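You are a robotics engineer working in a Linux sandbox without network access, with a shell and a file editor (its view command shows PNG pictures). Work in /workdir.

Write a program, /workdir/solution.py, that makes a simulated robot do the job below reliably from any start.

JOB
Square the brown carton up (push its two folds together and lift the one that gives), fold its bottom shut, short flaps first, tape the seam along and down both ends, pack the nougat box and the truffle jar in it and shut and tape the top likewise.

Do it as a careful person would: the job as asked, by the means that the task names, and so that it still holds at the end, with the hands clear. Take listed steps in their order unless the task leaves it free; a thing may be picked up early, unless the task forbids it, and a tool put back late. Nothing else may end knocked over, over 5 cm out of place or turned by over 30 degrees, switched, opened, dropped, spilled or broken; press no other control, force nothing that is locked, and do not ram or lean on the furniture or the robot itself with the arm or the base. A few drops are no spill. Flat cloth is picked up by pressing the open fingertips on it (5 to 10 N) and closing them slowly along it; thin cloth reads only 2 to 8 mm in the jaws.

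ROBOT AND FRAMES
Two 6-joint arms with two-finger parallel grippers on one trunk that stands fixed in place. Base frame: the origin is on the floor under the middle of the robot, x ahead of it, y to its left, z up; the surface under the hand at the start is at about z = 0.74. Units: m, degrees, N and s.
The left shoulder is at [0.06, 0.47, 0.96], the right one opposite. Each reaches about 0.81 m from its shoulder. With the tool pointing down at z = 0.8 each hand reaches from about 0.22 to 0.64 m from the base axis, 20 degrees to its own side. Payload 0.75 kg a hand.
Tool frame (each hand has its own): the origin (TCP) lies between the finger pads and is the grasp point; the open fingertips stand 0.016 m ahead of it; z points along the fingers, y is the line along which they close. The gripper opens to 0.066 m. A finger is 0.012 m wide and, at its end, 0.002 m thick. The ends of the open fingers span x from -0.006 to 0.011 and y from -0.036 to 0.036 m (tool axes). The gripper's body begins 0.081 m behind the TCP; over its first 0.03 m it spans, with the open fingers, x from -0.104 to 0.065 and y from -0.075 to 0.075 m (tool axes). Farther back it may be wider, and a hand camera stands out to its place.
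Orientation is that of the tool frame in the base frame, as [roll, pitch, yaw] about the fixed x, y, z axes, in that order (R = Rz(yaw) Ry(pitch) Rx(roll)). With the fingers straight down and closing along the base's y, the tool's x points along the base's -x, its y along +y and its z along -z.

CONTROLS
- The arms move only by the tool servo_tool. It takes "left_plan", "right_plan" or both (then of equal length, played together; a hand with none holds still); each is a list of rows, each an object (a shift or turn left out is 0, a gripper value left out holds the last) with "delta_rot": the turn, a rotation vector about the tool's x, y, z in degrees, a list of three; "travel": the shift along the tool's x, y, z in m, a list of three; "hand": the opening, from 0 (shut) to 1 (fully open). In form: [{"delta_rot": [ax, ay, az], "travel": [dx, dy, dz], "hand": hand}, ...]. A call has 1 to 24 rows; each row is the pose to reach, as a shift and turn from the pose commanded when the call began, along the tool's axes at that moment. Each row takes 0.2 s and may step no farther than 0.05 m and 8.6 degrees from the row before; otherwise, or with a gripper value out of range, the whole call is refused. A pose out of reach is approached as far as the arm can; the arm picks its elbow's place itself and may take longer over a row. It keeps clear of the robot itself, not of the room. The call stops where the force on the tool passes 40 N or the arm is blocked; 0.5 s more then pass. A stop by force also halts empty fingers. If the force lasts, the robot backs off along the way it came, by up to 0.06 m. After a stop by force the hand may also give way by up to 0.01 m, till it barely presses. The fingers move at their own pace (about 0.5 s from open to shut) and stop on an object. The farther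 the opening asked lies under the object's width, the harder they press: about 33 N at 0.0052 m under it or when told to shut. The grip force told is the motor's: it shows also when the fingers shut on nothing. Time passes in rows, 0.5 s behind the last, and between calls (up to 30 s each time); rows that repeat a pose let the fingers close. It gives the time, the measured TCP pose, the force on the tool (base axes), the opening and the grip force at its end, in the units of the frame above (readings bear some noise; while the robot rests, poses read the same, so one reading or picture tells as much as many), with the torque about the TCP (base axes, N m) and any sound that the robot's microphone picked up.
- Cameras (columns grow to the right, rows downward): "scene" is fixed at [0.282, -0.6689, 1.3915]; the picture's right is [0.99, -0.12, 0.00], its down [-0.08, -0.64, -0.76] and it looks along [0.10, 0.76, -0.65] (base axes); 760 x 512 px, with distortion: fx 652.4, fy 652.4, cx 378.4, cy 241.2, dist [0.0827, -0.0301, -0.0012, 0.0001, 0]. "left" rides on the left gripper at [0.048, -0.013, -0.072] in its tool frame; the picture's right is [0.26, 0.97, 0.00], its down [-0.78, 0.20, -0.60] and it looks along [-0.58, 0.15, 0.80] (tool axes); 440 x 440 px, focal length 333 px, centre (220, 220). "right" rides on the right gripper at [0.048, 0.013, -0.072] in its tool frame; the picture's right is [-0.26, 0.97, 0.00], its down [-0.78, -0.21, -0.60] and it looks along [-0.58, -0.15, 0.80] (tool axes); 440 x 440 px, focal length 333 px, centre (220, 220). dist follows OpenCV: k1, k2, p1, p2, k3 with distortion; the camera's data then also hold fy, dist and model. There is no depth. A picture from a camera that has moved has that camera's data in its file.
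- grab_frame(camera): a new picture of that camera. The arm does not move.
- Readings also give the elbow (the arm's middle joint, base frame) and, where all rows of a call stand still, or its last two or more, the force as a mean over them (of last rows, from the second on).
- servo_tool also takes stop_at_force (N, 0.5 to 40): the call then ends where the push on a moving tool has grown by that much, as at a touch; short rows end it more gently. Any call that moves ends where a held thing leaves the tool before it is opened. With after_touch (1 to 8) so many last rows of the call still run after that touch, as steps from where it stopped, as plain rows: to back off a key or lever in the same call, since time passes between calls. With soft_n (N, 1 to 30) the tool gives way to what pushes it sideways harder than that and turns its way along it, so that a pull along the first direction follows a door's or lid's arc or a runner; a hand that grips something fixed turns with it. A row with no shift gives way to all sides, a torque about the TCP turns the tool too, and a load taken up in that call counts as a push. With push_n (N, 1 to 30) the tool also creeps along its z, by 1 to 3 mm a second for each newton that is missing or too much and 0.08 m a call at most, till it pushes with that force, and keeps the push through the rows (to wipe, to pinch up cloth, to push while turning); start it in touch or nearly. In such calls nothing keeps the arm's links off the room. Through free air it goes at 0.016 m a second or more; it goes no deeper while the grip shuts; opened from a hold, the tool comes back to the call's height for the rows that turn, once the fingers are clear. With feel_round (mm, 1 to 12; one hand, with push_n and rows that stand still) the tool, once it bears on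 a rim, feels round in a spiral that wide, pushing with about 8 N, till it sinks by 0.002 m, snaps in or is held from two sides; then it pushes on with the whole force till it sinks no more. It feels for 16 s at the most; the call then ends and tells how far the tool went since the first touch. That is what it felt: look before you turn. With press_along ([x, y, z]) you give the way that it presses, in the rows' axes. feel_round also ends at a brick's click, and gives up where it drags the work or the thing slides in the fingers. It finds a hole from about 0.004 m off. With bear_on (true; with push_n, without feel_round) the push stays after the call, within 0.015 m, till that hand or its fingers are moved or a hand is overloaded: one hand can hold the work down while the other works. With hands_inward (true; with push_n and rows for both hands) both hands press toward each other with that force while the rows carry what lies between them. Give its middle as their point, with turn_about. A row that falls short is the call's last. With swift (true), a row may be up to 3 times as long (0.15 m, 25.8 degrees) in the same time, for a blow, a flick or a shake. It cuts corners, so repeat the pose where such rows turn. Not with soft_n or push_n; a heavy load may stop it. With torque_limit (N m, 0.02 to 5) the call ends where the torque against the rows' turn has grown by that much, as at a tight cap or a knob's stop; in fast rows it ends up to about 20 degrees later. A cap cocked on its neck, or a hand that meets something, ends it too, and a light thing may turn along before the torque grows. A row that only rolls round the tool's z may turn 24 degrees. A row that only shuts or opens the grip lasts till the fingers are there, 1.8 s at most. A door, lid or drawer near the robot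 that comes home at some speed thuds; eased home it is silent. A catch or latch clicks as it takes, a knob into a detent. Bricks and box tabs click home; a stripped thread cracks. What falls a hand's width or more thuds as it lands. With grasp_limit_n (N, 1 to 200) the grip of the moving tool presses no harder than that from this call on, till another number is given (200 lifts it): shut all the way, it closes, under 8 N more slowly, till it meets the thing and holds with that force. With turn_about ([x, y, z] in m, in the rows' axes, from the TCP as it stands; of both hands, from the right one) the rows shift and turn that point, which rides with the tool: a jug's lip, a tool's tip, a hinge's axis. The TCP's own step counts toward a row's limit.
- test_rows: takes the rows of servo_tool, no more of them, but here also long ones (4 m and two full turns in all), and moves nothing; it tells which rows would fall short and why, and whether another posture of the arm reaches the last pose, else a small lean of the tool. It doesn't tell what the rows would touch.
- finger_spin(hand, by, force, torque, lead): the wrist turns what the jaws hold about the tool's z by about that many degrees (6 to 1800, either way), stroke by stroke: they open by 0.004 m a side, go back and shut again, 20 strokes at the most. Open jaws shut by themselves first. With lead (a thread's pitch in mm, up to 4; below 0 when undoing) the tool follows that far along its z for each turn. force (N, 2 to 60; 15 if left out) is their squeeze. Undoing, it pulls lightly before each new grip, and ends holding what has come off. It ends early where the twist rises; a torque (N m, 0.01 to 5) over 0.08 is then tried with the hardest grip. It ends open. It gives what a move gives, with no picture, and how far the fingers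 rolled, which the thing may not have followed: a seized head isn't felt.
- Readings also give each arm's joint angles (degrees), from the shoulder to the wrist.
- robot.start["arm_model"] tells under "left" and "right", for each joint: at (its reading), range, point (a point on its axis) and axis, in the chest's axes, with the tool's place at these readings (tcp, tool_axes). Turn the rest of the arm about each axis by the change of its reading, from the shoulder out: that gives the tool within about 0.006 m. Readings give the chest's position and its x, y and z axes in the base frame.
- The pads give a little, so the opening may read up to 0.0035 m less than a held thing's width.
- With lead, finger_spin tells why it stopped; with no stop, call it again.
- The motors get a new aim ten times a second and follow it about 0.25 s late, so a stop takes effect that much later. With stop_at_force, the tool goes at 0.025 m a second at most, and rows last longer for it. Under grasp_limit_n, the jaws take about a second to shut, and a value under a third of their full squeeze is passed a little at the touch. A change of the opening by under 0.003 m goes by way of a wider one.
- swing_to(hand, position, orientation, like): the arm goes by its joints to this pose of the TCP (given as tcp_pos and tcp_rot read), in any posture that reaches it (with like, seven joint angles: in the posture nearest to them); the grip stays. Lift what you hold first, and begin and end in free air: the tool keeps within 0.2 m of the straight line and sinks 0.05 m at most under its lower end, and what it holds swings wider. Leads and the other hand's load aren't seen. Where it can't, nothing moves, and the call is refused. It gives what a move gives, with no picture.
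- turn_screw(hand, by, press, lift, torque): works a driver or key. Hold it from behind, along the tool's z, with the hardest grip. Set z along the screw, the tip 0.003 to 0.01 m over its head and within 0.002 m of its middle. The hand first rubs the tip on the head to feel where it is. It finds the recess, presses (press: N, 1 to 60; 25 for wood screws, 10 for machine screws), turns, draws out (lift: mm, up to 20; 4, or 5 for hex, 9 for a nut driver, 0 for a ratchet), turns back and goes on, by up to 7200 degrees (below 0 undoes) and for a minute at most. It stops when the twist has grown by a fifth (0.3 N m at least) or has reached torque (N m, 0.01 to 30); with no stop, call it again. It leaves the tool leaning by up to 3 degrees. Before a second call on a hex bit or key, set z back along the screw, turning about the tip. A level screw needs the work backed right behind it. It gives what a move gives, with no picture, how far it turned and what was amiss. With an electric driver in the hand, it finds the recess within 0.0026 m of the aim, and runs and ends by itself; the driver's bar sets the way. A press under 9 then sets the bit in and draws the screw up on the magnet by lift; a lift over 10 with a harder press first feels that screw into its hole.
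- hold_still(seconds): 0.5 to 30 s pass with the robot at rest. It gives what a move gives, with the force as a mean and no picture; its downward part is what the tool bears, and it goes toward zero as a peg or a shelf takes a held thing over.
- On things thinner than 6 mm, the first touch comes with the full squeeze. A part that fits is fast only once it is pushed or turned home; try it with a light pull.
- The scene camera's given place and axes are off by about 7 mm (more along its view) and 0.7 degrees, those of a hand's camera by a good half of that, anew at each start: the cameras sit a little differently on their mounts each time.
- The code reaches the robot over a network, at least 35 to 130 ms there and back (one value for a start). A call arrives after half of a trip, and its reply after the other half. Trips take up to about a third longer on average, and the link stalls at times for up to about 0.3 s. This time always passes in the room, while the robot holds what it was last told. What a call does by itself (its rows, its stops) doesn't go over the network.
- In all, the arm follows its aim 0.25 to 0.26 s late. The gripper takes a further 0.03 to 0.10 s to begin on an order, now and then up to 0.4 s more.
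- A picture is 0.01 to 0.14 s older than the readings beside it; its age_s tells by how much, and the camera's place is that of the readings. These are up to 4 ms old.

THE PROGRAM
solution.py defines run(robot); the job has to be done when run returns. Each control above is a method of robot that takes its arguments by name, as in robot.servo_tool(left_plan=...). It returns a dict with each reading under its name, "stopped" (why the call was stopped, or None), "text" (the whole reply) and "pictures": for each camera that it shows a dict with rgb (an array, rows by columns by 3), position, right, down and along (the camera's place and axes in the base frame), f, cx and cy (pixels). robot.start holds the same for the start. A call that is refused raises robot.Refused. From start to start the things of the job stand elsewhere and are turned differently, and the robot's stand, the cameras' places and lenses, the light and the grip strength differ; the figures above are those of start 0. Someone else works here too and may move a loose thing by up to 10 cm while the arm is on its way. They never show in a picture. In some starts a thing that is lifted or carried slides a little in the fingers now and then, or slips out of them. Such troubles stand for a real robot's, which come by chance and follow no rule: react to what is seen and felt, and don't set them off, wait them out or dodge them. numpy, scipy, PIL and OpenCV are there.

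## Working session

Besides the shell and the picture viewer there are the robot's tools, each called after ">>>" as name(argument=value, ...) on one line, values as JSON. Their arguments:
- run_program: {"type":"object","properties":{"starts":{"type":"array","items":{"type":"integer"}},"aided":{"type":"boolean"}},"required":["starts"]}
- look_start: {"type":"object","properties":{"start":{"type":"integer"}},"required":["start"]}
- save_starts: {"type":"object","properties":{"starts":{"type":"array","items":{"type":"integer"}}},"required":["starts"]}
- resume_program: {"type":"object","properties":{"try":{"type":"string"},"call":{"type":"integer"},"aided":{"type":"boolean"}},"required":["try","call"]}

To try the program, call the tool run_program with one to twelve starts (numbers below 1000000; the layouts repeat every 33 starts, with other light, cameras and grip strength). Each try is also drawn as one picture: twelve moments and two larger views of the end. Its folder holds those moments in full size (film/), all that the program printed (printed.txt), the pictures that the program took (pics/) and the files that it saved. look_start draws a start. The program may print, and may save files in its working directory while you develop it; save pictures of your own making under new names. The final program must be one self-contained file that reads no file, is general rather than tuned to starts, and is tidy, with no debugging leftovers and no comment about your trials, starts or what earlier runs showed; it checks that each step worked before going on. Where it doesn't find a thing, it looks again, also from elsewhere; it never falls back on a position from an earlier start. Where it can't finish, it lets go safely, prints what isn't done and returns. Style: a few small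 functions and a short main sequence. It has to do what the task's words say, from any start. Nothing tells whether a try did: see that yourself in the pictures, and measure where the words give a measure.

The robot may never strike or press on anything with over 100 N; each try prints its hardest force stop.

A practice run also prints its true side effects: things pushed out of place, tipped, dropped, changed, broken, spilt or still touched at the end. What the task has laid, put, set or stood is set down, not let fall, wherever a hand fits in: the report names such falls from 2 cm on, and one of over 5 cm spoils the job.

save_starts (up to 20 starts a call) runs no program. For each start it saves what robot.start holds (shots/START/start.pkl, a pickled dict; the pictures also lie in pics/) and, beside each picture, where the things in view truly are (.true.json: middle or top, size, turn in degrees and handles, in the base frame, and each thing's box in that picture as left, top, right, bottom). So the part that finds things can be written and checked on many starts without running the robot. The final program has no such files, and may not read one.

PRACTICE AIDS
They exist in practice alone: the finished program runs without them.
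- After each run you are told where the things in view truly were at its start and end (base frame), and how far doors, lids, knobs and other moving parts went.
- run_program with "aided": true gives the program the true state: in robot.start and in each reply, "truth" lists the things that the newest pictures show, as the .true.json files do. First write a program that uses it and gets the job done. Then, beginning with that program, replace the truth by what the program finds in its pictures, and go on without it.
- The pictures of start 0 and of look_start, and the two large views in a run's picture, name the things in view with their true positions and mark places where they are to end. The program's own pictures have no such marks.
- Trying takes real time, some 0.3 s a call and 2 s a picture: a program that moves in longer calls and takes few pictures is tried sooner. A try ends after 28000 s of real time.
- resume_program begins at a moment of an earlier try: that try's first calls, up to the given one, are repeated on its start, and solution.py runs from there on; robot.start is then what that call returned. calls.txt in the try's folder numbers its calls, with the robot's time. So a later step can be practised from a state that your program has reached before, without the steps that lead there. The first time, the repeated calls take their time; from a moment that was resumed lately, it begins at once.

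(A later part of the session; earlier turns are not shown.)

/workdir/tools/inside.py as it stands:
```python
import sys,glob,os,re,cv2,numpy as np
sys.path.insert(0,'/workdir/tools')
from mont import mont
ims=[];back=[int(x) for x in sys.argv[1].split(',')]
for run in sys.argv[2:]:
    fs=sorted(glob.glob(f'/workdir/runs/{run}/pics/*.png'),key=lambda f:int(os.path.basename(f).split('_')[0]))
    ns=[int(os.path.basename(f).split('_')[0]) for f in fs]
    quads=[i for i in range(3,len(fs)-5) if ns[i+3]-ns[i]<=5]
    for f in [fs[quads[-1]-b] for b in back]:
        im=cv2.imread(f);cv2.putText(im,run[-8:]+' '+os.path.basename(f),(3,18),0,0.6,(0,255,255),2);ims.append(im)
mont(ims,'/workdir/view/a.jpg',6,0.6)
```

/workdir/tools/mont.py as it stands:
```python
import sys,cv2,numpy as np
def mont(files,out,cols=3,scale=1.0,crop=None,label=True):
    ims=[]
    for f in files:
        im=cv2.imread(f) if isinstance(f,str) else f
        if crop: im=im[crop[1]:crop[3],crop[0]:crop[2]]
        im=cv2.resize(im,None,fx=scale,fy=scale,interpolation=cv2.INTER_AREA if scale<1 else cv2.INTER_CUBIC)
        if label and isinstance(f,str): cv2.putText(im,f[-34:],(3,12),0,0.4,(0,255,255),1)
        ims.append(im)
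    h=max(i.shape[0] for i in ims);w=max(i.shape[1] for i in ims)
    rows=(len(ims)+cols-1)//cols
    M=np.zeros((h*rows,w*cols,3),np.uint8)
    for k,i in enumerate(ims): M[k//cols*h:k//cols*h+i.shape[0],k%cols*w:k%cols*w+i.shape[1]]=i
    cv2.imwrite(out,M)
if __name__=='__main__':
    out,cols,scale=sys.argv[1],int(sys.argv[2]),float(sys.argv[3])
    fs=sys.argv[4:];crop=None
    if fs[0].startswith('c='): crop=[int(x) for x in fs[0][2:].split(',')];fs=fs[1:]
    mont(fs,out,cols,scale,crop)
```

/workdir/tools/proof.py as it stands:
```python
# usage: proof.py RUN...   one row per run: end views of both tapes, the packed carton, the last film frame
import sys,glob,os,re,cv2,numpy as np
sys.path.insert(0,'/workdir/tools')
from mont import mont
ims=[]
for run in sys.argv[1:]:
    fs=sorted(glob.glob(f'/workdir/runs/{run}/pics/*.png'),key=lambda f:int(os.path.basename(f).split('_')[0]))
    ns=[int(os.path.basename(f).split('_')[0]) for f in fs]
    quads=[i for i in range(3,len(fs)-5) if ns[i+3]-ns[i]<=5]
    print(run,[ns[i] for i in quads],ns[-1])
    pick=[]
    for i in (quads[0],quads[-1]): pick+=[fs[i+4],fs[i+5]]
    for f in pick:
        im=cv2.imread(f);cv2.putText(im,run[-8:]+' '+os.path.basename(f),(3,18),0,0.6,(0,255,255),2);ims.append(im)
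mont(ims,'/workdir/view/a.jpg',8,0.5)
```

>>> run_program(starts=[178,179,180,181,182,183,184,185,186,187,188,189])

```text
start 178: the program ran to its end; ended at 1565 s after 695 calls; force stops 0; side effects: none; picture: runs/096_start178/film.png
truly, at the start (base frame, m): brown carton middle [0.411, -0.084, 0.742], turned -111.0 degrees; nougat box middle [0.408, 0.182, 0.757], turned 118.0 degrees; brown carton inside top [0.37, -0.068, 0.813], turned -111.0 degrees; truffle jar middle [0.315, -0.356, 0.776], turned 167.0 degrees; brown carton back wall middle [0.361, -0.215, 0.751], turned to 178.0 degrees (shut 90.0, open 0.0); brown carton back bottom flap middle [0.28, -0.184, 0.751], turned to 0.0 degrees (shut 90.0, open 0.0); brown carton back top flap middle [0.442, -0.246, 0.751], turned to 0.0 degrees (shut 90.0, open 0.0); brown carton left wall middle [0.422, -0.056, 0.748], turned to 2.0 degrees (shut 90.0, open 0.0); brown carton front bottom flap middle [0.331, -0.053, 0.742], turned to 0.0 degrees (shut 90.0, open 0.0); brown carton front top flap middle [0.492, -0.115, 0.742], turned to 0.0 degrees (shut 90.0, open 0.0); brown carton left bottom flap middle [0.345, -0.027, 0.748], turned to 0.0 degrees (shut 90.0, open 0.0); brown carton left top flap middle [0.499, -0.086, 0.748], turned to 0.0 degrees (shut 90.0, open 0.0); leaflet middle [0.666, -0.051, 0.873], turned -92.0 degrees; red tape gun middle [0.455, -0.506, 0.769], turned -13.0 degrees
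truly, at the end (base frame, m): brown carton middle [0.352, -0.092, 0.792], turned 157.0 degrees; red tape gun middle [0.458, -0.505, 0.769], turned -15.0 degrees
truly, parts that move: brown carton back wall turns from 90 (shut) to 0 (open) degrees: 178 at the start, 45 to 178 on the way, 90.5 at the end; brown carton back bottom flap turns from 90 (shut) to 0 (open) degrees: 0 at the start, -11.9 to 90.4 on the way, 90 at the end; brown carton back top flap turns from 90 (shut) to 0 (open) degrees: 0 at the start, -109.1 to 90.4 on the way, 90.3 at the end; brown carton left wall turns from 90 (shut) to 0 (open) degrees: 2 at the start, 2 to 135 on the way, 89.5 at the end; brown carton front bottom flap turns from 90 (shut) to 0 (open) degrees: 0 at the start, -1.5 to 90.4 on the way, 90 at the end; brown carton front top flap turns from 90 (shut) to 0 (open) degrees: 0 at the start, -109.3 to 90.4 on the way, 90.3 at the end; brown carton left bottom flap turns from 90 (shut) to 0 (open) degrees: 0 at the start, 0 to 138.6 on the way, 89.7 at the end; brown carton left top flap turns from 90 (shut) to 0 (open) degrees: 0 at the start, 0 to 140.8 on the way, 90 at the end

start 179: the program ran to its end; ended at 1601 s after 692 calls; force stops 0; side effects: none; picture: runs/096_start179/film.png
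truly, at the start (base frame, m): brown carton middle [0.455, 0.02, 0.742], turned -90.0 degrees; nougat box middle [0.456, 0.289, 0.757], turned 119.0 degrees; brown carton inside top [0.41, 0.02, 0.813], turned -90.0 degrees; truffle jar middle [0.421, -0.276, 0.776], turned -121.0 degrees; brown carton back bottom flap middle [0.369, -0.12, 0.751], turned to 0.0 degrees (shut 90.0, open 0.0); brown carton back wall middle [0.455, -0.12, 0.751], turned to 178.0 degrees (shut 90.0, open 0.0); brown carton front bottom flap middle [0.369, 0.02, 0.742], turned to 0.0 degrees (shut 90.0, open 0.0); brown carton left bottom flap middle [0.373, 0.05, 0.748], turned to 0.0 degrees (shut 90.0, open 0.0); brown carton left wall middle [0.455, 0.05, 0.748], turned to 2.0 degrees (shut 90.0, open 0.0); brown carton back top flap middle [0.541, -0.12, 0.751], turned to 0.0 degrees (shut 90.0, open 0.0); brown carton front top flap middle [0.541, 0.02, 0.742], turned to 0.0 degrees (shut 90.0, open 0.0); brown carton left top flap middle [0.537, 0.05, 0.748], turned to 0.0 degrees (shut 90.0, open 0.0); red tape gun middle [0.489, -0.416, 0.769], turned 10.0 degrees
truly, at the end (base frame, m): brown carton middle [0.356, -0.094, 0.792], turned 157.0 degrees; red tape gun middle [0.492, -0.416, 0.769], turned 9.0 degrees; brown carton front top flap middle [0.37, -0.061, 0.843], turned to 90.3 degrees (shut 90.0, open 0.0)
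truly, parts that move: brown carton back bottom flap turns from 90 (shut) to 0 (open) degrees: 0 at the start, -12.5 to 90.4 on the way, 90 at the end; brown carton back wall turns from 90 (shut) to 0 (open) degrees: 178 at the start, 45 to 178 on the way, 90.6 at the end; brown carton front bottom flap turns from 90 (shut) to 0 (open) degrees: 0 at the start, -0.3 to 90.4 on the way, 90 at the end; brown carton left bottom flap turns from 90 (shut) to 0 (open) degrees: 0 at the start, 0 to 138.8 on the way, 89.7 at the end; brown carton left wall turns from 90 (shut) to 0 (open) degrees: 2 at the start, 2 to 135 on the way, 89.4 at the end; brown carton back top flap turns from 90 (shut) to 0 (open) degrees: 0 at the start, -107 to 90.4 on the way, 90.3 at the end; brown carton front top flap turns from 90 (shut) to 0 (open) degrees: 0 at the start, -113.2 to 90.4 on the way, 90.3 at the end; brown carton left top flap turns from 90 (shut) to 0 (open) degrees: 0 at the start, 0 to 141.6 on the way, 90 at the end

start 180: the program ran to its end; ended at 1620 s after 719 calls; force stops 0; side effects: none; picture: runs/096_start180/film.png
truly, at the start (base frame, m): brown carton middle [0.497, 0.022, 0.742], turned -114.0 degrees; nougat box middle [0.524, 0.26, 0.757], turned 122.0 degrees; brown carton inside top [0.456, 0.04, 0.813], turned -114.0 degrees; truffle jar middle [0.368, -0.279, 0.776], turned -144.0 degrees; brown carton back bottom flap middle [0.36, -0.07, 0.751], turned to 0.0 degrees (shut 90.0, open 0.0); brown carton back wall middle [0.439, -0.106, 0.751], turned to 178.0 degrees (shut 90.0, open 0.0); brown carton back top flap middle [0.517, -0.141, 0.751], turned to 0.0 degrees (shut 90.0, open 0.0); brown carton left bottom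 flap middle [0.434, 0.083, 0.748], turned to 0.0 degrees (shut 90.0, open 0.0); brown carton front bottom flap middle [0.418, 0.058, 0.742], turned to 0.0 degrees (shut 90.0, open 0.0); brown carton left wall middle [0.509, 0.049, 0.748], turned to 2.0 degrees (shut 90.0, open 0.0); brown carton front top flap middle [0.575, -0.014, 0.742], turned to 0.0 degrees (shut 90.0, open 0.0); brown carton left top flap middle [0.584, 0.015, 0.748], turned to 0.0 degrees (shut 90.0, open 0.0); red tape gun middle [0.493, -0.416, 0.769], turned 5.0 degrees
truly, at the end (base frame, m): brown carton middle [0.35, -0.099, 0.792], turned 158.0 degrees; red tape gun middle [0.493, -0.418, 0.769], turned 4.0 degrees
truly, parts that move: brown carton back bottom flap turns from 90 (shut) to 0 (open) degrees: 0 at the start, -12.9 to 90.4 on the way, 90 at the end; brown carton back wall turns from 90 (shut) to 0 (open) degrees: 178 at the start, 45 to 178 on the way, 90.1 at the end; brown carton back top flap turns from 90 (shut) to 0 (open) degrees: 0 at the start, -107.8 to 90.4 on the way, 90.3 at the end; brown carton left bottom flap turns from 90 (shut) to 0 (open) degrees: 0 at the start, 0 to 138.9 on the way, 89.7 at the end; brown carton front bottom flap turns from 90 (shut) to 0 (open) degrees: 0 at the start, -1.5 to 90.4 on the way, 90 at the end; brown carton left wall turns from 90 (shut) to 0 (open) degrees: 2 at the start, 2 to 135 on the way, 89.9 at the end; brown carton front top flap turns from 90 (shut) to 0 (open) degrees: 0 at the start, -113.5 to 90.4 on the way, 90.3 at the end; brown carton left top flap turns from 90 (shut) to 0 (open) degrees: 0 at the start, 0 to 140.8 on the way, 90 at the end
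While packing the truffle jar: the truffle jar is no longer where it was.

start 181: the program ran to its end; ended at 1609 s after 687 calls; force stops 0; side effects: none; picture: runs/096_start181/film.png
truly, at the start (base frame, m): brown carton middle [0.434, 0.159, 0.742], turned -95.0 degrees; nougat box middle [0.471, 0.322, 0.757], turned 14.0 degrees; brown carton inside top [0.39, 0.163, 0.813], turned -95.0 degrees; truffle jar middle [0.392, -0.125, 0.776], turned -143.0 degrees; brown carton back bottom flap middle [0.337, 0.026, 0.751], turned to 0.0 degrees (shut 90.0, open 0.0); brown carton back wall middle [0.423, 0.02, 0.751], turned to 178.0 degrees (shut 90.0, open 0.0); brown carton back top flap middle [0.509, 0.013, 0.751], turned to 0.0 degrees (shut 90.0, open 0.0); brown carton front bottom flap middle [0.348, 0.166, 0.742], turned to 0.0 degrees (shut 90.0, open 0.0); brown carton left bottom flap middle [0.354, 0.196, 0.748], turned to 0.0 degrees (shut 90.0, open 0.0); brown carton left wall middle [0.436, 0.189, 0.748], turned to 2.0 degrees (shut 90.0, open 0.0); brown carton front top flap middle [0.52, 0.152, 0.742], turned to 0.0 degrees (shut 90.0, open 0.0); brown carton left top flap middle [0.519, 0.183, 0.748], turned to 0.0 degrees (shut 90.0, open 0.0); red tape gun middle [0.463, -0.297, 0.769], turned 23.0 degrees
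truly, at the end (base frame, m): brown carton middle [0.351, -0.089, 0.792], turned 157.0 degrees; red tape gun middle [0.464, -0.3, 0.769], turned 22.0 degrees
truly, parts that move: brown carton back bottom flap turns from 90 (shut) to 0 (open) degrees: 0 at the start, -10.8 to 90.4 on the way, 90 at the end; brown carton back wall turns from 90 (shut) to 0 (open) degrees: 178 at the start, 45 to 178 on the way, 90.5 at the end; brown carton back top flap turns from 90 (shut) to 0 (open) degrees: 0 at the start, -107.3 to 90.4 on the way, 90.3 at the end; brown carton front bottom flap turns from 90 (shut) to 0 (open) degrees: 0 at the start, -0.1 to 90.4 on the way, 90 at the end; brown carton left bottom flap turns from 90 (shut) to 0 (open) degrees: 0 at the start, 0 to 138.3 on the way, 89.7 at the end; brown carton left wall turns from 90 (shut) to 0 (open) degrees: 2 at the start, 2 to 135 on the way, 89.5 at the end; brown carton front top flap turns from 90 (shut) to 0 (open) degrees: 0 at the start, -111.2 to 90.4 on the way, 90.3 at the end; brown carton left top flap turns from 90 (shut) to 0 (open) degrees: 0 at the start, 0 to 140.9 on the way, 90 at the end

start 182: the program ran to its end; ended at 1597 s after 695 calls; force stops 0; side effects: none; picture: runs/096_start182/film.png
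truly, at the start (base frame, m): brown carton middle [0.442, -0.046, 0.742], turned -63.0 degrees; nougat box middle [0.325, 0.174, 0.757], turned 11.0 degrees; brown carton inside top [0.403, -0.066, 0.813], turned -63.0 degrees; truffle jar middle [0.366, -0.317, 0.776], turned 104.0 degrees; brown carton left wall middle [0.429, -0.019, 0.748], turned to 2.0 degrees (shut 90.0, open 0.0); brown carton left bottom flap middle [0.355, -0.056, 0.748], turned to 0.0 degrees (shut 90.0, open 0.0); brown carton front bottom flap middle [0.365, -0.085, 0.742], turned to 0.0 degrees (shut 90.0, open 0.0); brown carton left top flap middle [0.502, 0.018, 0.748], turned to 0.0 degrees (shut 90.0, open 0.0); brown carton front top flap middle [0.519, -0.007, 0.742], turned to 0.0 degrees (shut 90.0, open 0.0); brown carton back bottom flap middle [0.429, -0.21, 0.751], turned to 0.0 degrees (shut 90.0, open 0.0); brown carton right bottom flap middle [0.446, -0.235, 0.744], turned to -0.0 degrees (shut 90.0, open 0.0); brown carton back wall middle [0.506, -0.171, 0.751], turned to 178.0 degrees (shut 90.0, open 0.0); brown carton right wall middle [0.519, -0.198, 0.744], turned to 2.0 degrees (shut 90.0, open 0.0); brown carton back top flap middle [0.583, -0.132, 0.751], turned to 0.0 degrees (shut 90.0, open 0.0); brown carton right top flap middle [0.593, -0.16, 0.744], turned to -0.0 degrees (shut 90.0, open 0.0); red tape gun middle [0.472, -0.488, 0.769], turned 25.0 degrees
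truly, at the end (base frame, m): brown carton middle [0.349, -0.096, 0.792], turned 157.0 degrees; red tape gun middle [0.47, -0.486, 0.769], turned 25.0 degrees
truly, parts that move: brown carton left wall turns from 90 (shut) to 0 (open) degrees: 2 at the start, 2 to 135 on the way, 89.8 at the end; brown carton left bottom flap turns from 90 (shut) to 0 (open) degrees: 0 at the start, 0 to 138.5 on the way, 89.7 at the end; brown carton front bottom flap turns from 90 (shut) to 0 (open) degrees: 0 at the start, -0.3 to 90.4 on the way, 90 at the end; brown carton left top flap turns from 90 (shut) to 0 (open) degrees: 0 at the start, 0 to 141.1 on the way, 90 at the end; brown carton front top flap turns from 90 (shut) to 0 (open) degrees: 0 at the start, -112.3 to 90.4 on the way, 90.3 at the end; brown carton back bottom flap turns from 90 (shut) to 0 (open) degrees: 0 at the start, -12.6 to 90.4 on the way, 90 at the end; brown carton right bottom flap turns from 90 (shut) to 0 (open) degrees: -0 at the start, -0 to 138.3 on the way, 89.7 at the end; brown carton back wall turns from 90 (shut) to 0 (open) degrees: 178 at the start, 45 to 178 on the way, 90.2 at the end

start 183: the program ran to its end; ended at 1541 s after 687 calls; force stops 0; side effects: none; picture: runs/096_start183/film.png
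truly, at the start (base frame, m): brown carton middle [0.423, -0.018, 0.742], turned -100.0 degrees; nougat box middle [0.325, 0.279, 0.757], turned 73.0 degrees; brown carton inside top [0.379, -0.01, 0.813], turned -100.0 degrees; truffle jar middle [0.339, -0.288, 0.776], turned 175.0 degrees; brown carton back bottom flap middle [0.314, -0.14, 0.751], turned to 0.0 degrees (shut 90.0, open 0.0); brown carton back wall middle [0.399, -0.155, 0.751], turned to 178.0 degrees (shut 90.0, open 0.0); brown carton back top flap middle [0.484, -0.171, 0.751], turned to 0.0 degrees (shut 90.0, open 0.0); brown carton front bottom flap middle [0.338, -0.003, 0.742], turned to 0.0 degrees (shut 90.0, open 0.0); brown carton left bottom flap middle [0.347, 0.026, 0.748], turned to 0.0 degrees (shut 90.0, open 0.0); brown carton left wall middle [0.428, 0.012, 0.748], turned to 2.0 degrees (shut 90.0, open 0.0); brown carton front top flap middle [0.508, -0.033, 0.742], turned to 0.0 degrees (shut 90.0, open 0.0); brown carton left top flap middle [0.509, -0.002, 0.748], turned to 0.0 degrees (shut 90.0, open 0.0); red tape gun middle [0.559, -0.374, 0.769], turned 17.0 degrees
truly, at the end (base frame, m): brown carton middle [0.342, -0.096, 0.792], turned 157.0 degrees; red tape gun middle [0.559, -0.377, 0.769], turned 16.0 degrees; brown carton front top flap middle [0.356, -0.063, 0.843], turned to 90.3 degrees (shut 90.0, open 0.0)
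truly, parts that move: brown carton back bottom flap turns from 90 (shut) to 0 (open) degrees: 0 at the start, -12.8 to 90.4 on the way, 90 at the end; brown carton back wall turns from 90 (shut) to 0 (open) degrees: 178 at the start, 45 to 178 on the way, 90.5 at the end; brown carton back top flap turns from 90 (shut) to 0 (open) degrees: 0 at the start, -105.9 to 90.4 on the way, 90.3 at the end; brown carton front bottom flap turns from 90 (shut) to 0 (open) degrees: 0 at the start, 0 to 90.4 on the way, 90 at the end; brown carton left bottom flap turns from 90 (shut) to 0 (open) degrees: 0 at the start, 0 to 138.8 on the way, 89.7 at the end; brown carton left wall turns from 90 (shut) to 0 (open) degrees: 2 at the start, 2 to 135 on the way, 89.5 at the end; brown carton front top flap turns from 90 (shut) to 0 (open) degrees: 0 at the start, -111.3 to 90.4 on the way, 90.3 at the end; brown carton left top flap turns from 90 (shut) to 0 (open) degrees: 0 at the start, 0 to 140.9 on the way, 90 at the end

start 184: the program ran to its end; ended at 1605 s after 715 calls; force stops 0; side effects: none; picture: runs/096_start184/film.png
truly, at the start (base frame, m): brown carton middle [0.478, 0.065, 0.742], turned -102.0 degrees; nougat box middle [0.469, 0.273, 0.757], turned -144.0 degrees; brown carton inside top [0.435, 0.074, 0.813], turned -102.0 degrees; truffle jar middle [0.458, -0.254, 0.776], turned 3.0 degrees; brown carton left bottom flap middle [0.404, 0.112, 0.748], turned to 0.0 degrees (shut 90.0, open 0.0); brown carton back bottom flap middle [0.365, -0.054, 0.751], turned to 0.0 degrees (shut 90.0, open 0.0); brown carton right bottom flap middle [0.362, -0.084, 0.744], turned to -0.0 degrees (shut 90.0, open 0.0); brown carton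 front bottom flap middle [0.394, 0.083, 0.742], turned to 0.0 degrees (shut 90.0, open 0.0); brown carton left wall middle [0.485, 0.094, 0.748], turned to 2.0 degrees (shut 90.0, open 0.0); brown carton back wall middle [0.449, -0.072, 0.751], turned to 178.0 degrees (shut 90.0, open 0.0); brown carton right wall middle [0.443, -0.101, 0.744], turned to 2.0 degrees (shut 90.0, open 0.0); brown carton left top flap middle [0.565, 0.077, 0.748], turned to 0.0 degrees (shut 90.0, open 0.0); brown carton back top flap middle [0.533, -0.09, 0.751], turned to 0.0 degrees (shut 90.0, open 0.0); brown carton right top flap middle [0.523, -0.119, 0.744], turned to -0.0 degrees (shut 90.0, open 0.0); brown carton front top flap middle [0.563, 0.047, 0.742], turned to 0.0 degrees (shut 90.0, open 0.0)
truly, at the end (base frame, m): brown carton middle [0.36, -0.087, 0.792], turned 157.0 degrees; red tape gun middle [0.535, -0.414, 0.769], turned 18.0 degrees
truly, parts that move: brown carton left bottom flap turns from 90 (shut) to 0 (open) degrees: 0 at the start, 0 to 138.2 on the way, 89.7 at the end; brown carton back bottom flap turns from 90 (shut) to 0 (open) degrees: 0 at the start, -13 to 90.4 on the way, 90.1 at the end; brown carton right bottom flap turns from 90 (shut) to 0 (open) degrees: -0 at the start, -0 to 138.7 on the way, 89.7 at the end; brown carton front bottom flap turns from 90 (shut) to 0 (open) degrees: 0 at the start, -1.1 to 90.4 on the way, 90 at the end; brown carton left wall turns from 90 (shut) to 0 (open) degrees: 2 at the start, 2 to 135 on the way, 89.7 at the end; brown carton back wall turns from 90 (shut) to 0 (open) degrees: 178 at the start, 45 to 178 on the way, 90.3 at the end; brown carton right wall turns from 90 (shut) to 0 (open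) degrees: 2 at the start, 2 to 135 on the way, 89.7 at the end; brown carton left top flap turns from 90 (shut) to 0 (open) degrees: 0 at the start, 0 to 140.6 on the way, 90 at the end
While moving the nougat box aside: the nougat box slipped out of the fingers.

start 185: the program ran to its end; ended at 1543 s after 689 calls; force stops 0; side effects: none; picture: runs/096_start185/film.png
truly, at the start (base frame, m): brown carton middle [0.36, 0.046, 0.742], turned -70.0 degrees; nougat box middle [0.548, 0.319, 0.757], turned -113.0 degrees; brown carton inside top [0.318, 0.031, 0.813], turned -70.0 degrees; truffle jar middle [0.497, -0.188, 0.776], turned 98.0 degrees; brown carton left wall middle [0.35, 0.074, 0.748], turned to 2.0 degrees (shut 90.0, open 0.0); brown carton left bottom flap middle [0.272, 0.047, 0.748], turned to 0.0 degrees (shut 90.0, open 0.0); brown carton left top flap middle [0.427, 0.102, 0.748], turned to 0.0 degrees (shut 90.0, open 0.0); brown carton front bottom flap middle [0.278, 0.017, 0.742], turned to 0.0 degrees (shut 90.0, open 0.0); brown carton front top flap middle [0.441, 0.075, 0.742], turned to 0.0 degrees (shut 90.0, open 0.0); brown carton back wall middle [0.407, -0.086, 0.751], turned to 178.0 degrees (shut 90.0, open 0.0); brown carton back bottom flap middle [0.325, -0.115, 0.751], turned to 0.0 degrees (shut 90.0, open 0.0); brown carton back top flap middle [0.488, -0.057, 0.751], turned to 0.0 degrees (shut 90.0, open 0.0)
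truly, at the end (base frame, m): brown carton middle [0.342, -0.098, 0.792], turned 157.0 degrees; red tape gun middle [0.445, -0.309, 0.769], turned 3.0 degrees; brown carton front top flap middle [0.356, -0.065, 0.843], turned to 90.3 degrees (shut 90.0, open 0.0)
truly, parts that move: brown carton left wall turns from 90 (shut) to 0 (open) degrees: 2 at the start, 2 to 135 on the way, 89.6 at the end; brown carton left bottom flap turns from 90 (shut) to 0 (open) degrees: 0 at the start, 0 to 138.4 on the way, 89.7 at the end; brown carton left top flap turns from 90 (shut) to 0 (open) degrees: 0 at the start, 0 to 140.8 on the way, 90 at the end; brown carton front bottom flap turns from 90 (shut) to 0 (open) degrees: 0 at the start, -1.5 to 90.4 on the way, 90 at the end; brown carton front top flap turns from 90 (shut) to 0 (open) degrees: 0 at the start, -110.5 to 90.4 on the way, 90.3 at the end; brown carton back wall turns from 90 (shut) to 0 (open) degrees: 178 at the start, 45 to 178 on the way, 90.4 at the end; brown carton back bottom flap turns from 90 (shut) to 0 (open) degrees: 0 at the start, -12 to 90.4 on the way, 90 at the end; brown carton back top flap turns from 90 (shut) to 0 (open) degrees: 0 at the start, -108.1 to 90.4 on the way, 90.3 at the end

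start 186: the program ran to its end; ended at 1538 s after 688 calls; force stops 0; side effects: none; picture: runs/096_start186/film.png
truly, at the start (base frame, m): brown carton middle [0.344, 0.094, 0.742], turned -94.0 degrees; nougat box middle [0.395, 0.375, 0.757], turned -117.0 degrees; brown carton inside top [0.299, 0.097, 0.813], turned -94.0 degrees; truffle jar middle [0.343, -0.231, 0.776], turned -116.0 degrees; brown carton back wall middle [0.334, -0.046, 0.751], turned to 178.0 degrees (shut 90.0, open 0.0); brown carton back top flap middle [0.42, -0.052, 0.751], turned to 0.0 degrees (shut 90.0, open 0.0); brown carton back bottom flap middle [0.248, -0.04, 0.751], turned to 0.0 degrees (shut 90.0, open 0.0); brown carton front top flap middle [0.43, 0.088, 0.742], turned to 0.0 degrees (shut 90.0, open 0.0); brown carton left wall middle [0.346, 0.124, 0.748], turned to 2.0 degrees (shut 90.0, open 0.0); brown carton left top flap middle [0.428, 0.118, 0.748], turned to 0.0 degrees (shut 90.0, open 0.0); brown carton front bottom flap middle [0.257, 0.1, 0.742], turned to 0.0 degrees (shut 90.0, open 0.0); brown carton left bottom flap middle [0.263, 0.129, 0.748], turned to 0.0 degrees (shut 90.0, open 0.0); leaflet middle [0.744, 0.051, 0.873], turned -71.0 degrees; red tape gun middle [0.423, -0.411, 0.769], turned 24.0 degrees
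truly, at the end (base frame, m): brown carton middle [0.352, -0.091, 0.792], turned 157.0 degrees; red tape gun middle [0.418, -0.411, 0.769], turned 24.0 degrees
truly, parts that move: brown carton back wall turns from 90 (shut) to 0 (open) degrees: 178 at the start, 45 to 178 on the way, 90.4 at the end; brown carton back top flap turns from 90 (shut) to 0 (open) degrees: 0 at the start, -107.5 to 90.4 on the way, 90.3 at the end; brown carton back bottom flap turns from 90 (shut) to 0 (open) degrees: 0 at the start, -11.2 to 90.4 on the way, 90 at the end; brown carton front top flap turns from 90 (shut) to 0 (open) degrees: 0 at the start, -111.6 to 90.4 on the way, 90.2 at the end; brown carton left wall turns from 90 (shut) to 0 (open) degrees: 2 at the start, 2 to 135 on the way, 89.6 at the end; brown carton left top flap turns from 90 (shut) to 0 (open) degrees: 0 at the start, 0 to 140.3 on the way, 90 at the end; brown carton front bottom flap turns from 90 (shut) to 0 (open) degrees: 0 at the start, -1.4 to 90.3 on the way, 90 at the end; brown carton left bottom flap turns from 90 (shut) to 0 (open) degrees: 0 at the start, 0 to 138.3 on the way, 89.7 at the end

start 187: the program ran to its end; ended at 1616 s after 695 calls; force stops 0; side effects: none; picture: runs/096_start187/film.png
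truly, at the start (base frame, m): brown carton middle [0.445, 0.116, 0.742], turned -71.0 degrees; nougat box middle [0.411, 0.352, 0.757], turned -63.0 degrees; brown carton inside top [0.403, 0.102, 0.813], turned -71.0 degrees; truffle jar middle [0.352, -0.163, 0.776], turned -125.0 degrees; brown carton back bottom flap middle [0.408, -0.044, 0.751], turned to 0.0 degrees (shut 90.0, open 0.0); brown carton front bottom flap middle [0.364, 0.088, 0.742], turned to 0.0 degrees (shut 90.0, open 0.0); brown carton back wall middle [0.49, -0.017, 0.751], turned to 178.0 degrees (shut 90.0, open 0.0); brown carton left bottom flap middle [0.358, 0.118, 0.748], turned to 0.0 degrees (shut 90.0, open 0.0); brown carton left wall middle [0.436, 0.144, 0.748], turned to 2.0 degrees (shut 90.0, open 0.0); brown carton back top flap middle [0.572, 0.011, 0.751], turned to 0.0 degrees (shut 90.0, open 0.0); brown carton left top flap middle [0.514, 0.171, 0.748], turned to 0.0 degrees (shut 90.0, open 0.0); brown carton front top flap middle [0.527, 0.143, 0.742], turned to 0.0 degrees (shut 90.0, open 0.0); red tape gun middle [0.423, -0.293, 0.769], turned 4.0 degrees
truly, at the end (base frame, m): brown carton middle [0.345, -0.094, 0.792], turned 157.0 degrees; red tape gun middle [0.422, -0.294, 0.769], turned 2.0 degrees; brown carton front top flap middle [0.359, -0.061, 0.843], turned to 90.3 degrees (shut 90.0, open 0.0)
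truly, parts that move: brown carton back bottom flap turns from 90 (shut) to 0 (open) degrees: 0 at the start, -11.7 to 90.4 on the way, 90 at the end; brown carton front bottom flap turns from 90 (shut) to 0 (open) degrees: 0 at the start, -1.5 to 90.4 on the way, 90 at the end; brown carton back wall turns from 90 (shut) to 0 (open) degrees: 178 at the start, 45 to 178 on the way, 90.2 at the end; brown carton left bottom flap turns from 90 (shut) to 0 (open) degrees: 0 at the start, 0 to 138.2 on the way, 89.7 at the end; brown carton left wall turns from 90 (shut) to 0 (open) degrees: 2 at the start, 2 to 135 on the way, 89.8 at the end; brown carton back top flap turns from 90 (shut) to 0 (open) degrees: 0 at the start, -106.8 to 90.4 on the way, 90.3 at the end; brown carton left top flap turns from 90 (shut) to 0 (open) degrees: 0 at the start, 0 to 140.5 on the way, 90 at the end; brown carton front top flap turns from 90 (shut) to 0 (open) degrees: 0 at the start, -111.4 to 90.4 on the way, 90.3 at the end

start 188: the program ran to its end; ended at 1633 s after 723 calls; force stops 0; side effects: none; picture: runs/096_start188/film.png
truly, at the start (base frame, m): brown carton middle [0.446, 0.091, 0.742], turned -86.0 degrees; nougat box middle [0.528, 0.405, 0.757], turned -125.0 degrees; brown carton inside top [0.401, 0.088, 0.813], turned -86.0 degrees; truffle jar middle [0.514, -0.182, 0.776], turned 17.0 degrees; brown carton left wall middle [0.444, 0.121, 0.748], turned to 2.0 degrees (shut 90.0, open 0.0); brown carton left bottom flap middle [0.361, 0.116, 0.748], turned to 0.0 degrees (shut 90.0, open 0.0); brown carton left top flap middle [0.526, 0.126, 0.748], turned to 0.0 degrees (shut 90.0, open 0.0); brown carton front bottom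 flap middle [0.359, 0.085, 0.742], turned to 0.0 degrees (shut 90.0, open 0.0); brown carton front top flap middle [0.532, 0.096, 0.742], turned to 0.0 degrees (shut 90.0, open 0.0); red tape gun middle [0.54, -0.32, 0.769], turned -8.0 degrees; brown carton back wall middle [0.454, -0.049, 0.751], turned to 178.0 degrees (shut 90.0, open 0.0); brown carton back bottom flap middle [0.368, -0.054, 0.751], turned to 0.0 degrees (shut 90.0, open 0.0)
truly, at the end (base frame, m): brown carton middle [0.362, -0.099, 0.792], turned 157.0 degrees; truffle jar middle [0.4, -0.002, 0.78], turned 83.0 degrees; red tape gun middle [0.546, -0.327, 0.769], turned -10.0 degrees; brown carton front top flap middle [0.375, -0.066, 0.843], turned to 90.3 degrees (shut 90.0, open 0.0)
truly, parts that move: brown carton left wall turns from 90 (shut) to 0 (open) degrees: 2 at the start, 2 to 135 on the way, 89.4 at the end; brown carton left bottom flap turns from 90 (shut) to 0 (open) degrees: 0 at the start, 0 to 138.4 on the way, 89.7 at the end; brown carton left top flap turns from 90 (shut) to 0 (open) degrees: 0 at the start, 0 to 140.8 on the way, 90 at the end; brown carton front bottom flap turns from 90 (shut) to 0 (open) degrees: 0 at the start, -1.5 to 90.4 on the way, 90 at the end; brown carton front top flap turns from 90 (shut) to 0 (open) degrees: 0 at the start, -110.1 to 90.4 on the way, 90.3 at the end; brown carton back wall turns from 90 (shut) to 0 (open) degrees: 178 at the start, 45 to 178 on the way, 90.6 at the end; brown carton back bottom flap turns from 90 (shut) to 0 (open) degrees: 0 at the start, -11.8 to 90.4 on the way, 90.1 at the end; brown carton right bottom flap turns from 90 (shut) to 0 (open) degrees: -0 at the start, -0 to 138.5 on the way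, 89.7 at the end
While packing the truffle jar: the truffle jar is no longer where it was.

start 189: the program ran to its end; ended at 1598 s after 701 calls; force stops 0; side effects: none; picture: runs/096_start189/film.png
truly, at the start (base frame, m): brown carton middle [0.361, 0.145, 0.742], turned -12.0 degrees; nougat box middle [0.394, 0.418, 0.757], turned -79.0 degrees; brown carton inside top [0.352, 0.102, 0.813], turned -12.0 degrees; truffle jar middle [0.371, -0.068, 0.776], turned -92.0 degrees; brown carton left bottom flap middle [0.314, 0.071, 0.748], turned to 0.0 degrees (shut 90.0, open 0.0); brown carton front bottom flap middle [0.343, 0.061, 0.742], turned to 0.0 degrees (shut 90.0, open 0.0); brown carton back bottom flap middle [0.479, 0.031, 0.751], turned to 0.0 degrees (shut 90.0, open 0.0); brown carton left wall middle [0.332, 0.152, 0.748], turned to 2.0 degrees (shut 90.0, open 0.0); brown carton back wall middle [0.498, 0.115, 0.751], turned to 178.0 degrees (shut 90.0, open 0.0); brown carton left top flap middle [0.35, 0.232, 0.748], turned to 0.0 degrees (shut 90.0, open 0.0); brown carton front top flap middle [0.38, 0.23, 0.742], turned to 0.0 degrees (shut 90.0, open 0.0); brown carton back top flap middle [0.517, 0.199, 0.751], turned to 0.0 degrees (shut 90.0, open 0.0); brown carton right top flap middle [0.545, 0.189, 0.744], turned to -0.0 degrees (shut 90.0, open 0.0); red tape gun middle [0.515, -0.24, 0.769], turned 20.0 degrees
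truly, at the end (base frame, m): brown carton middle [0.354, -0.093, 0.792], turned 158.0 degrees; red tape gun middle [0.517, -0.245, 0.769], turned 19.0 degrees; brown carton front top flap middle [0.367, -0.06, 0.843], turned to 90.3 degrees (shut 90.0, open 0.0)
truly, parts that move: brown carton left bottom flap turns from 90 (shut) to 0 (open) degrees: 0 at the start, 0 to 138.7 on the way, 89.7 at the end; brown carton front bottom flap turns from 90 (shut) to 0 (open) degrees: 0 at the start, -0.1 to 90.4 on the way, 90 at the end; brown carton back bottom flap turns from 90 (shut) to 0 (open) degrees: 0 at the start, -11.6 to 90.4 on the way, 90 at the end; brown carton left wall turns from 90 (shut) to 0 (open) degrees: 2 at the start, 2 to 135 on the way, 89.5 at the end; brown carton back wall turns from 90 (shut) to 0 (open) degrees: 178 at the start, 45 to 178 on the way, 90.5 at the end; brown carton left top flap turns from 90 (shut) to 0 (open) degrees: 0 at the start, 0 to 141.1 on the way, 90 at the end; brown carton front top flap turns from 90 (shut) to 0 (open) degrees: 0 at the start, -112.6 to 90.4 on the way, 90.3 at the end; brown carton back top flap turns from 90 (shut) to 0 (open) degrees: 0 at the start, -106.7 to 90.4 on the way, 90.3 at the end
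```

```bash
cd /workdir && python3 tools/proof.py $(cd runs; ls -d 096_*) >/dev/null && cp view/a.jpg view/proof096.jpg; python3 tools/inside.py 21 $(cd runs; ls -d 096_*) && cp view/a.jpg view/in096.jpg; python3 -c "
import cv2;im=cv2.imread('runs/096_start188/film.png');cv2.imwrite('view/end188.jpg',im[600:])"
```

```text
(no output)
```

View /workdir/view/end188.jpg

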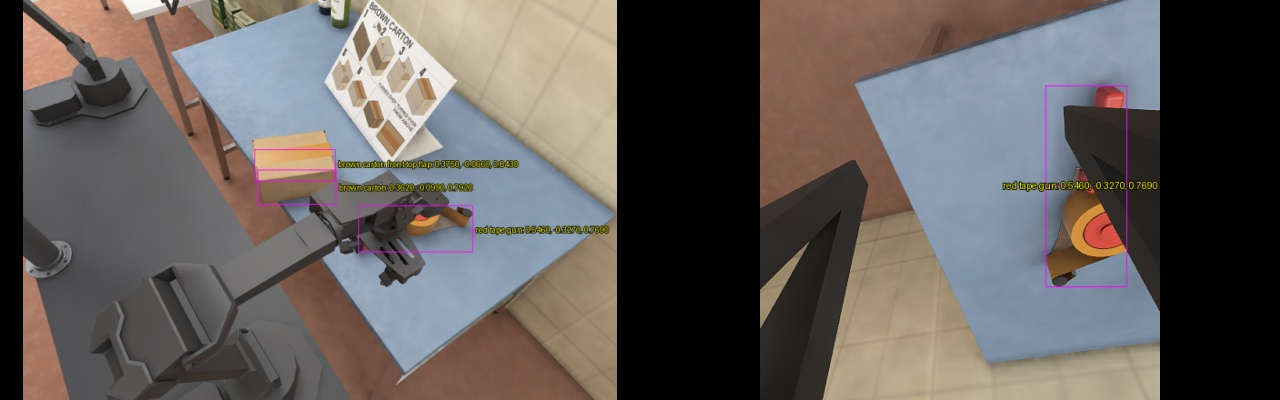

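View /workdir/view/proof096.jpg

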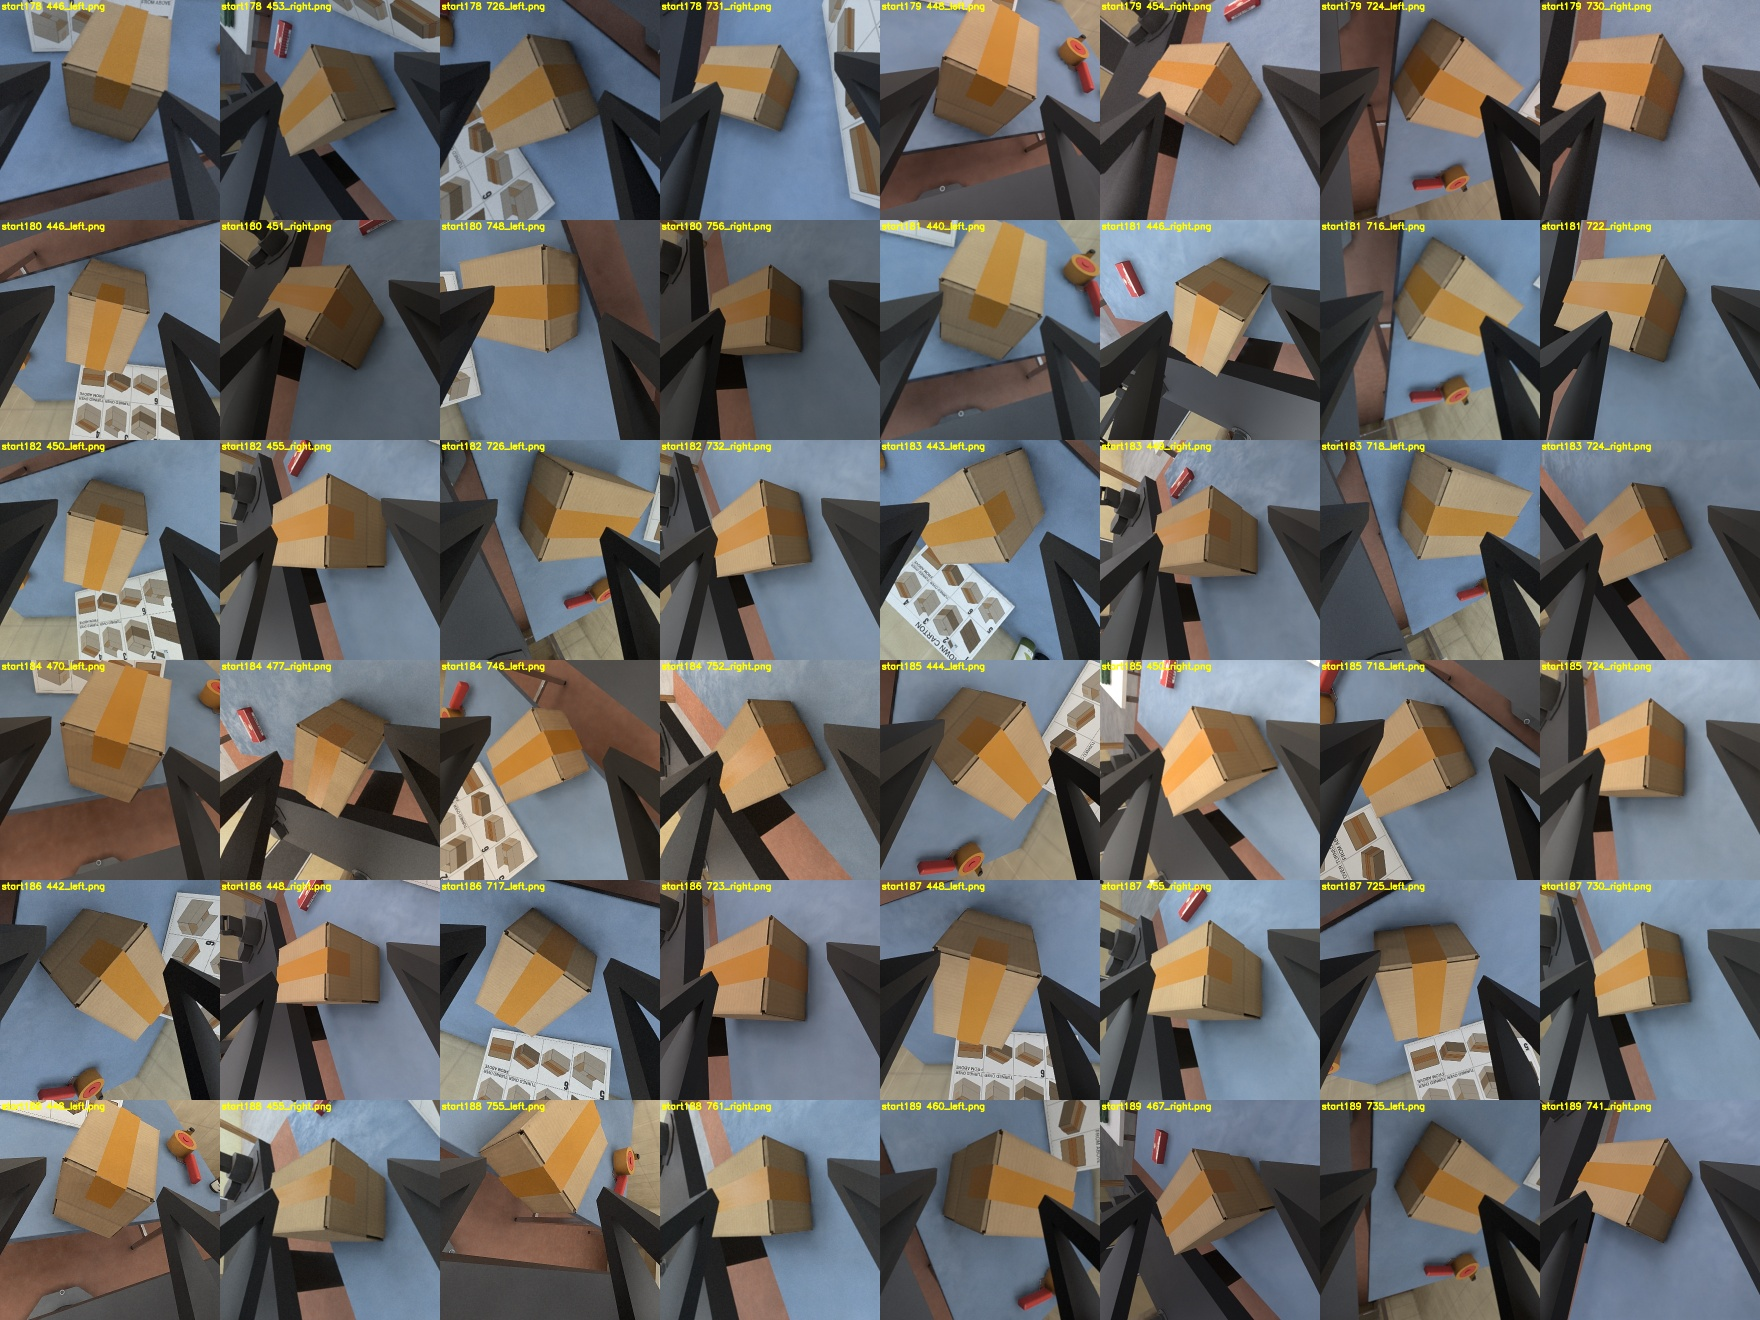

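View /workdir/view/in096.jpg

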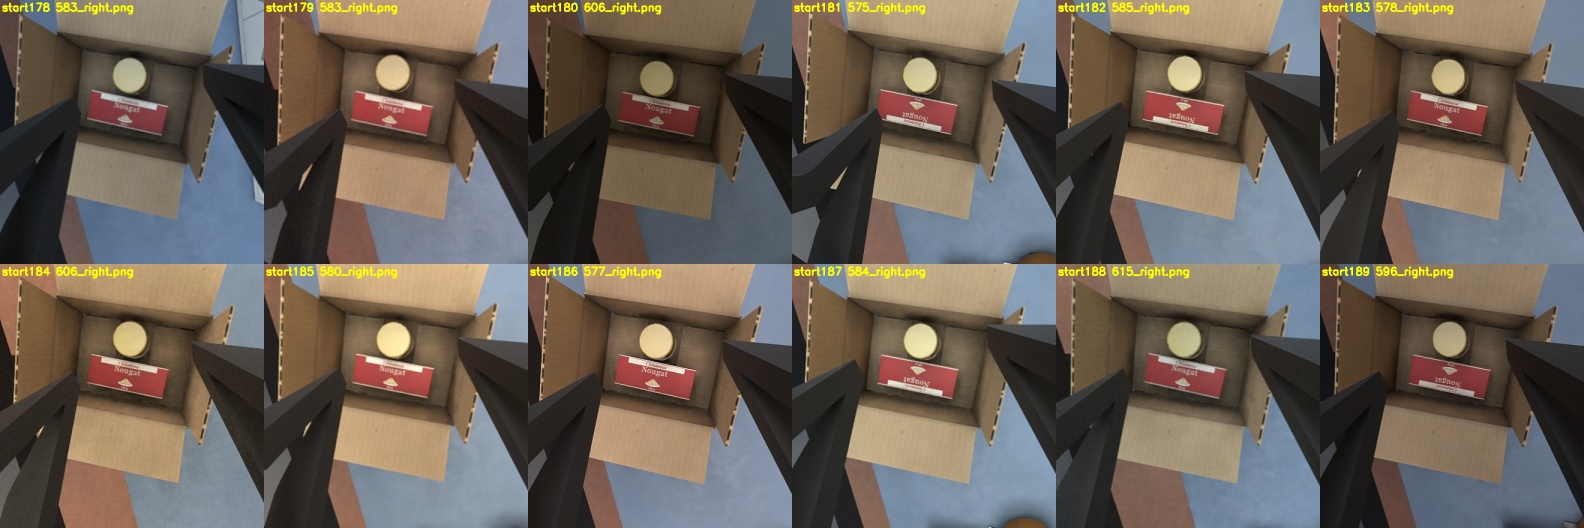

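```bash
cd /workdir && cmp solution.py runs/096_start189/solution.py && cmp solution.py runs/093_start167/solution.py && echo "identical to the runs"; grep -nE "open\(|pickle|truth|imwrite|sleep|TODO|debug" solution.py; grep -n "print(" solution.py; cat runs/093_*/printed.txt runs/096_*/printed.txt | sort | uniq -c
```

```text
identical to the runs
1558:        print(f"While {name}: {trouble}.")
1576:            print("Not done:", ", ".join(name for name, _ in STEPS[i:]))
      1 While moving the nougat box aside: the nougat box is no longer where it was.
      1 While moving the nougat box aside: the nougat box slipped out of the fingers.
      3 While packing the truffle jar: the truffle jar is no longer where it was.
      1 While squaring the carton: the fold does not give.
```

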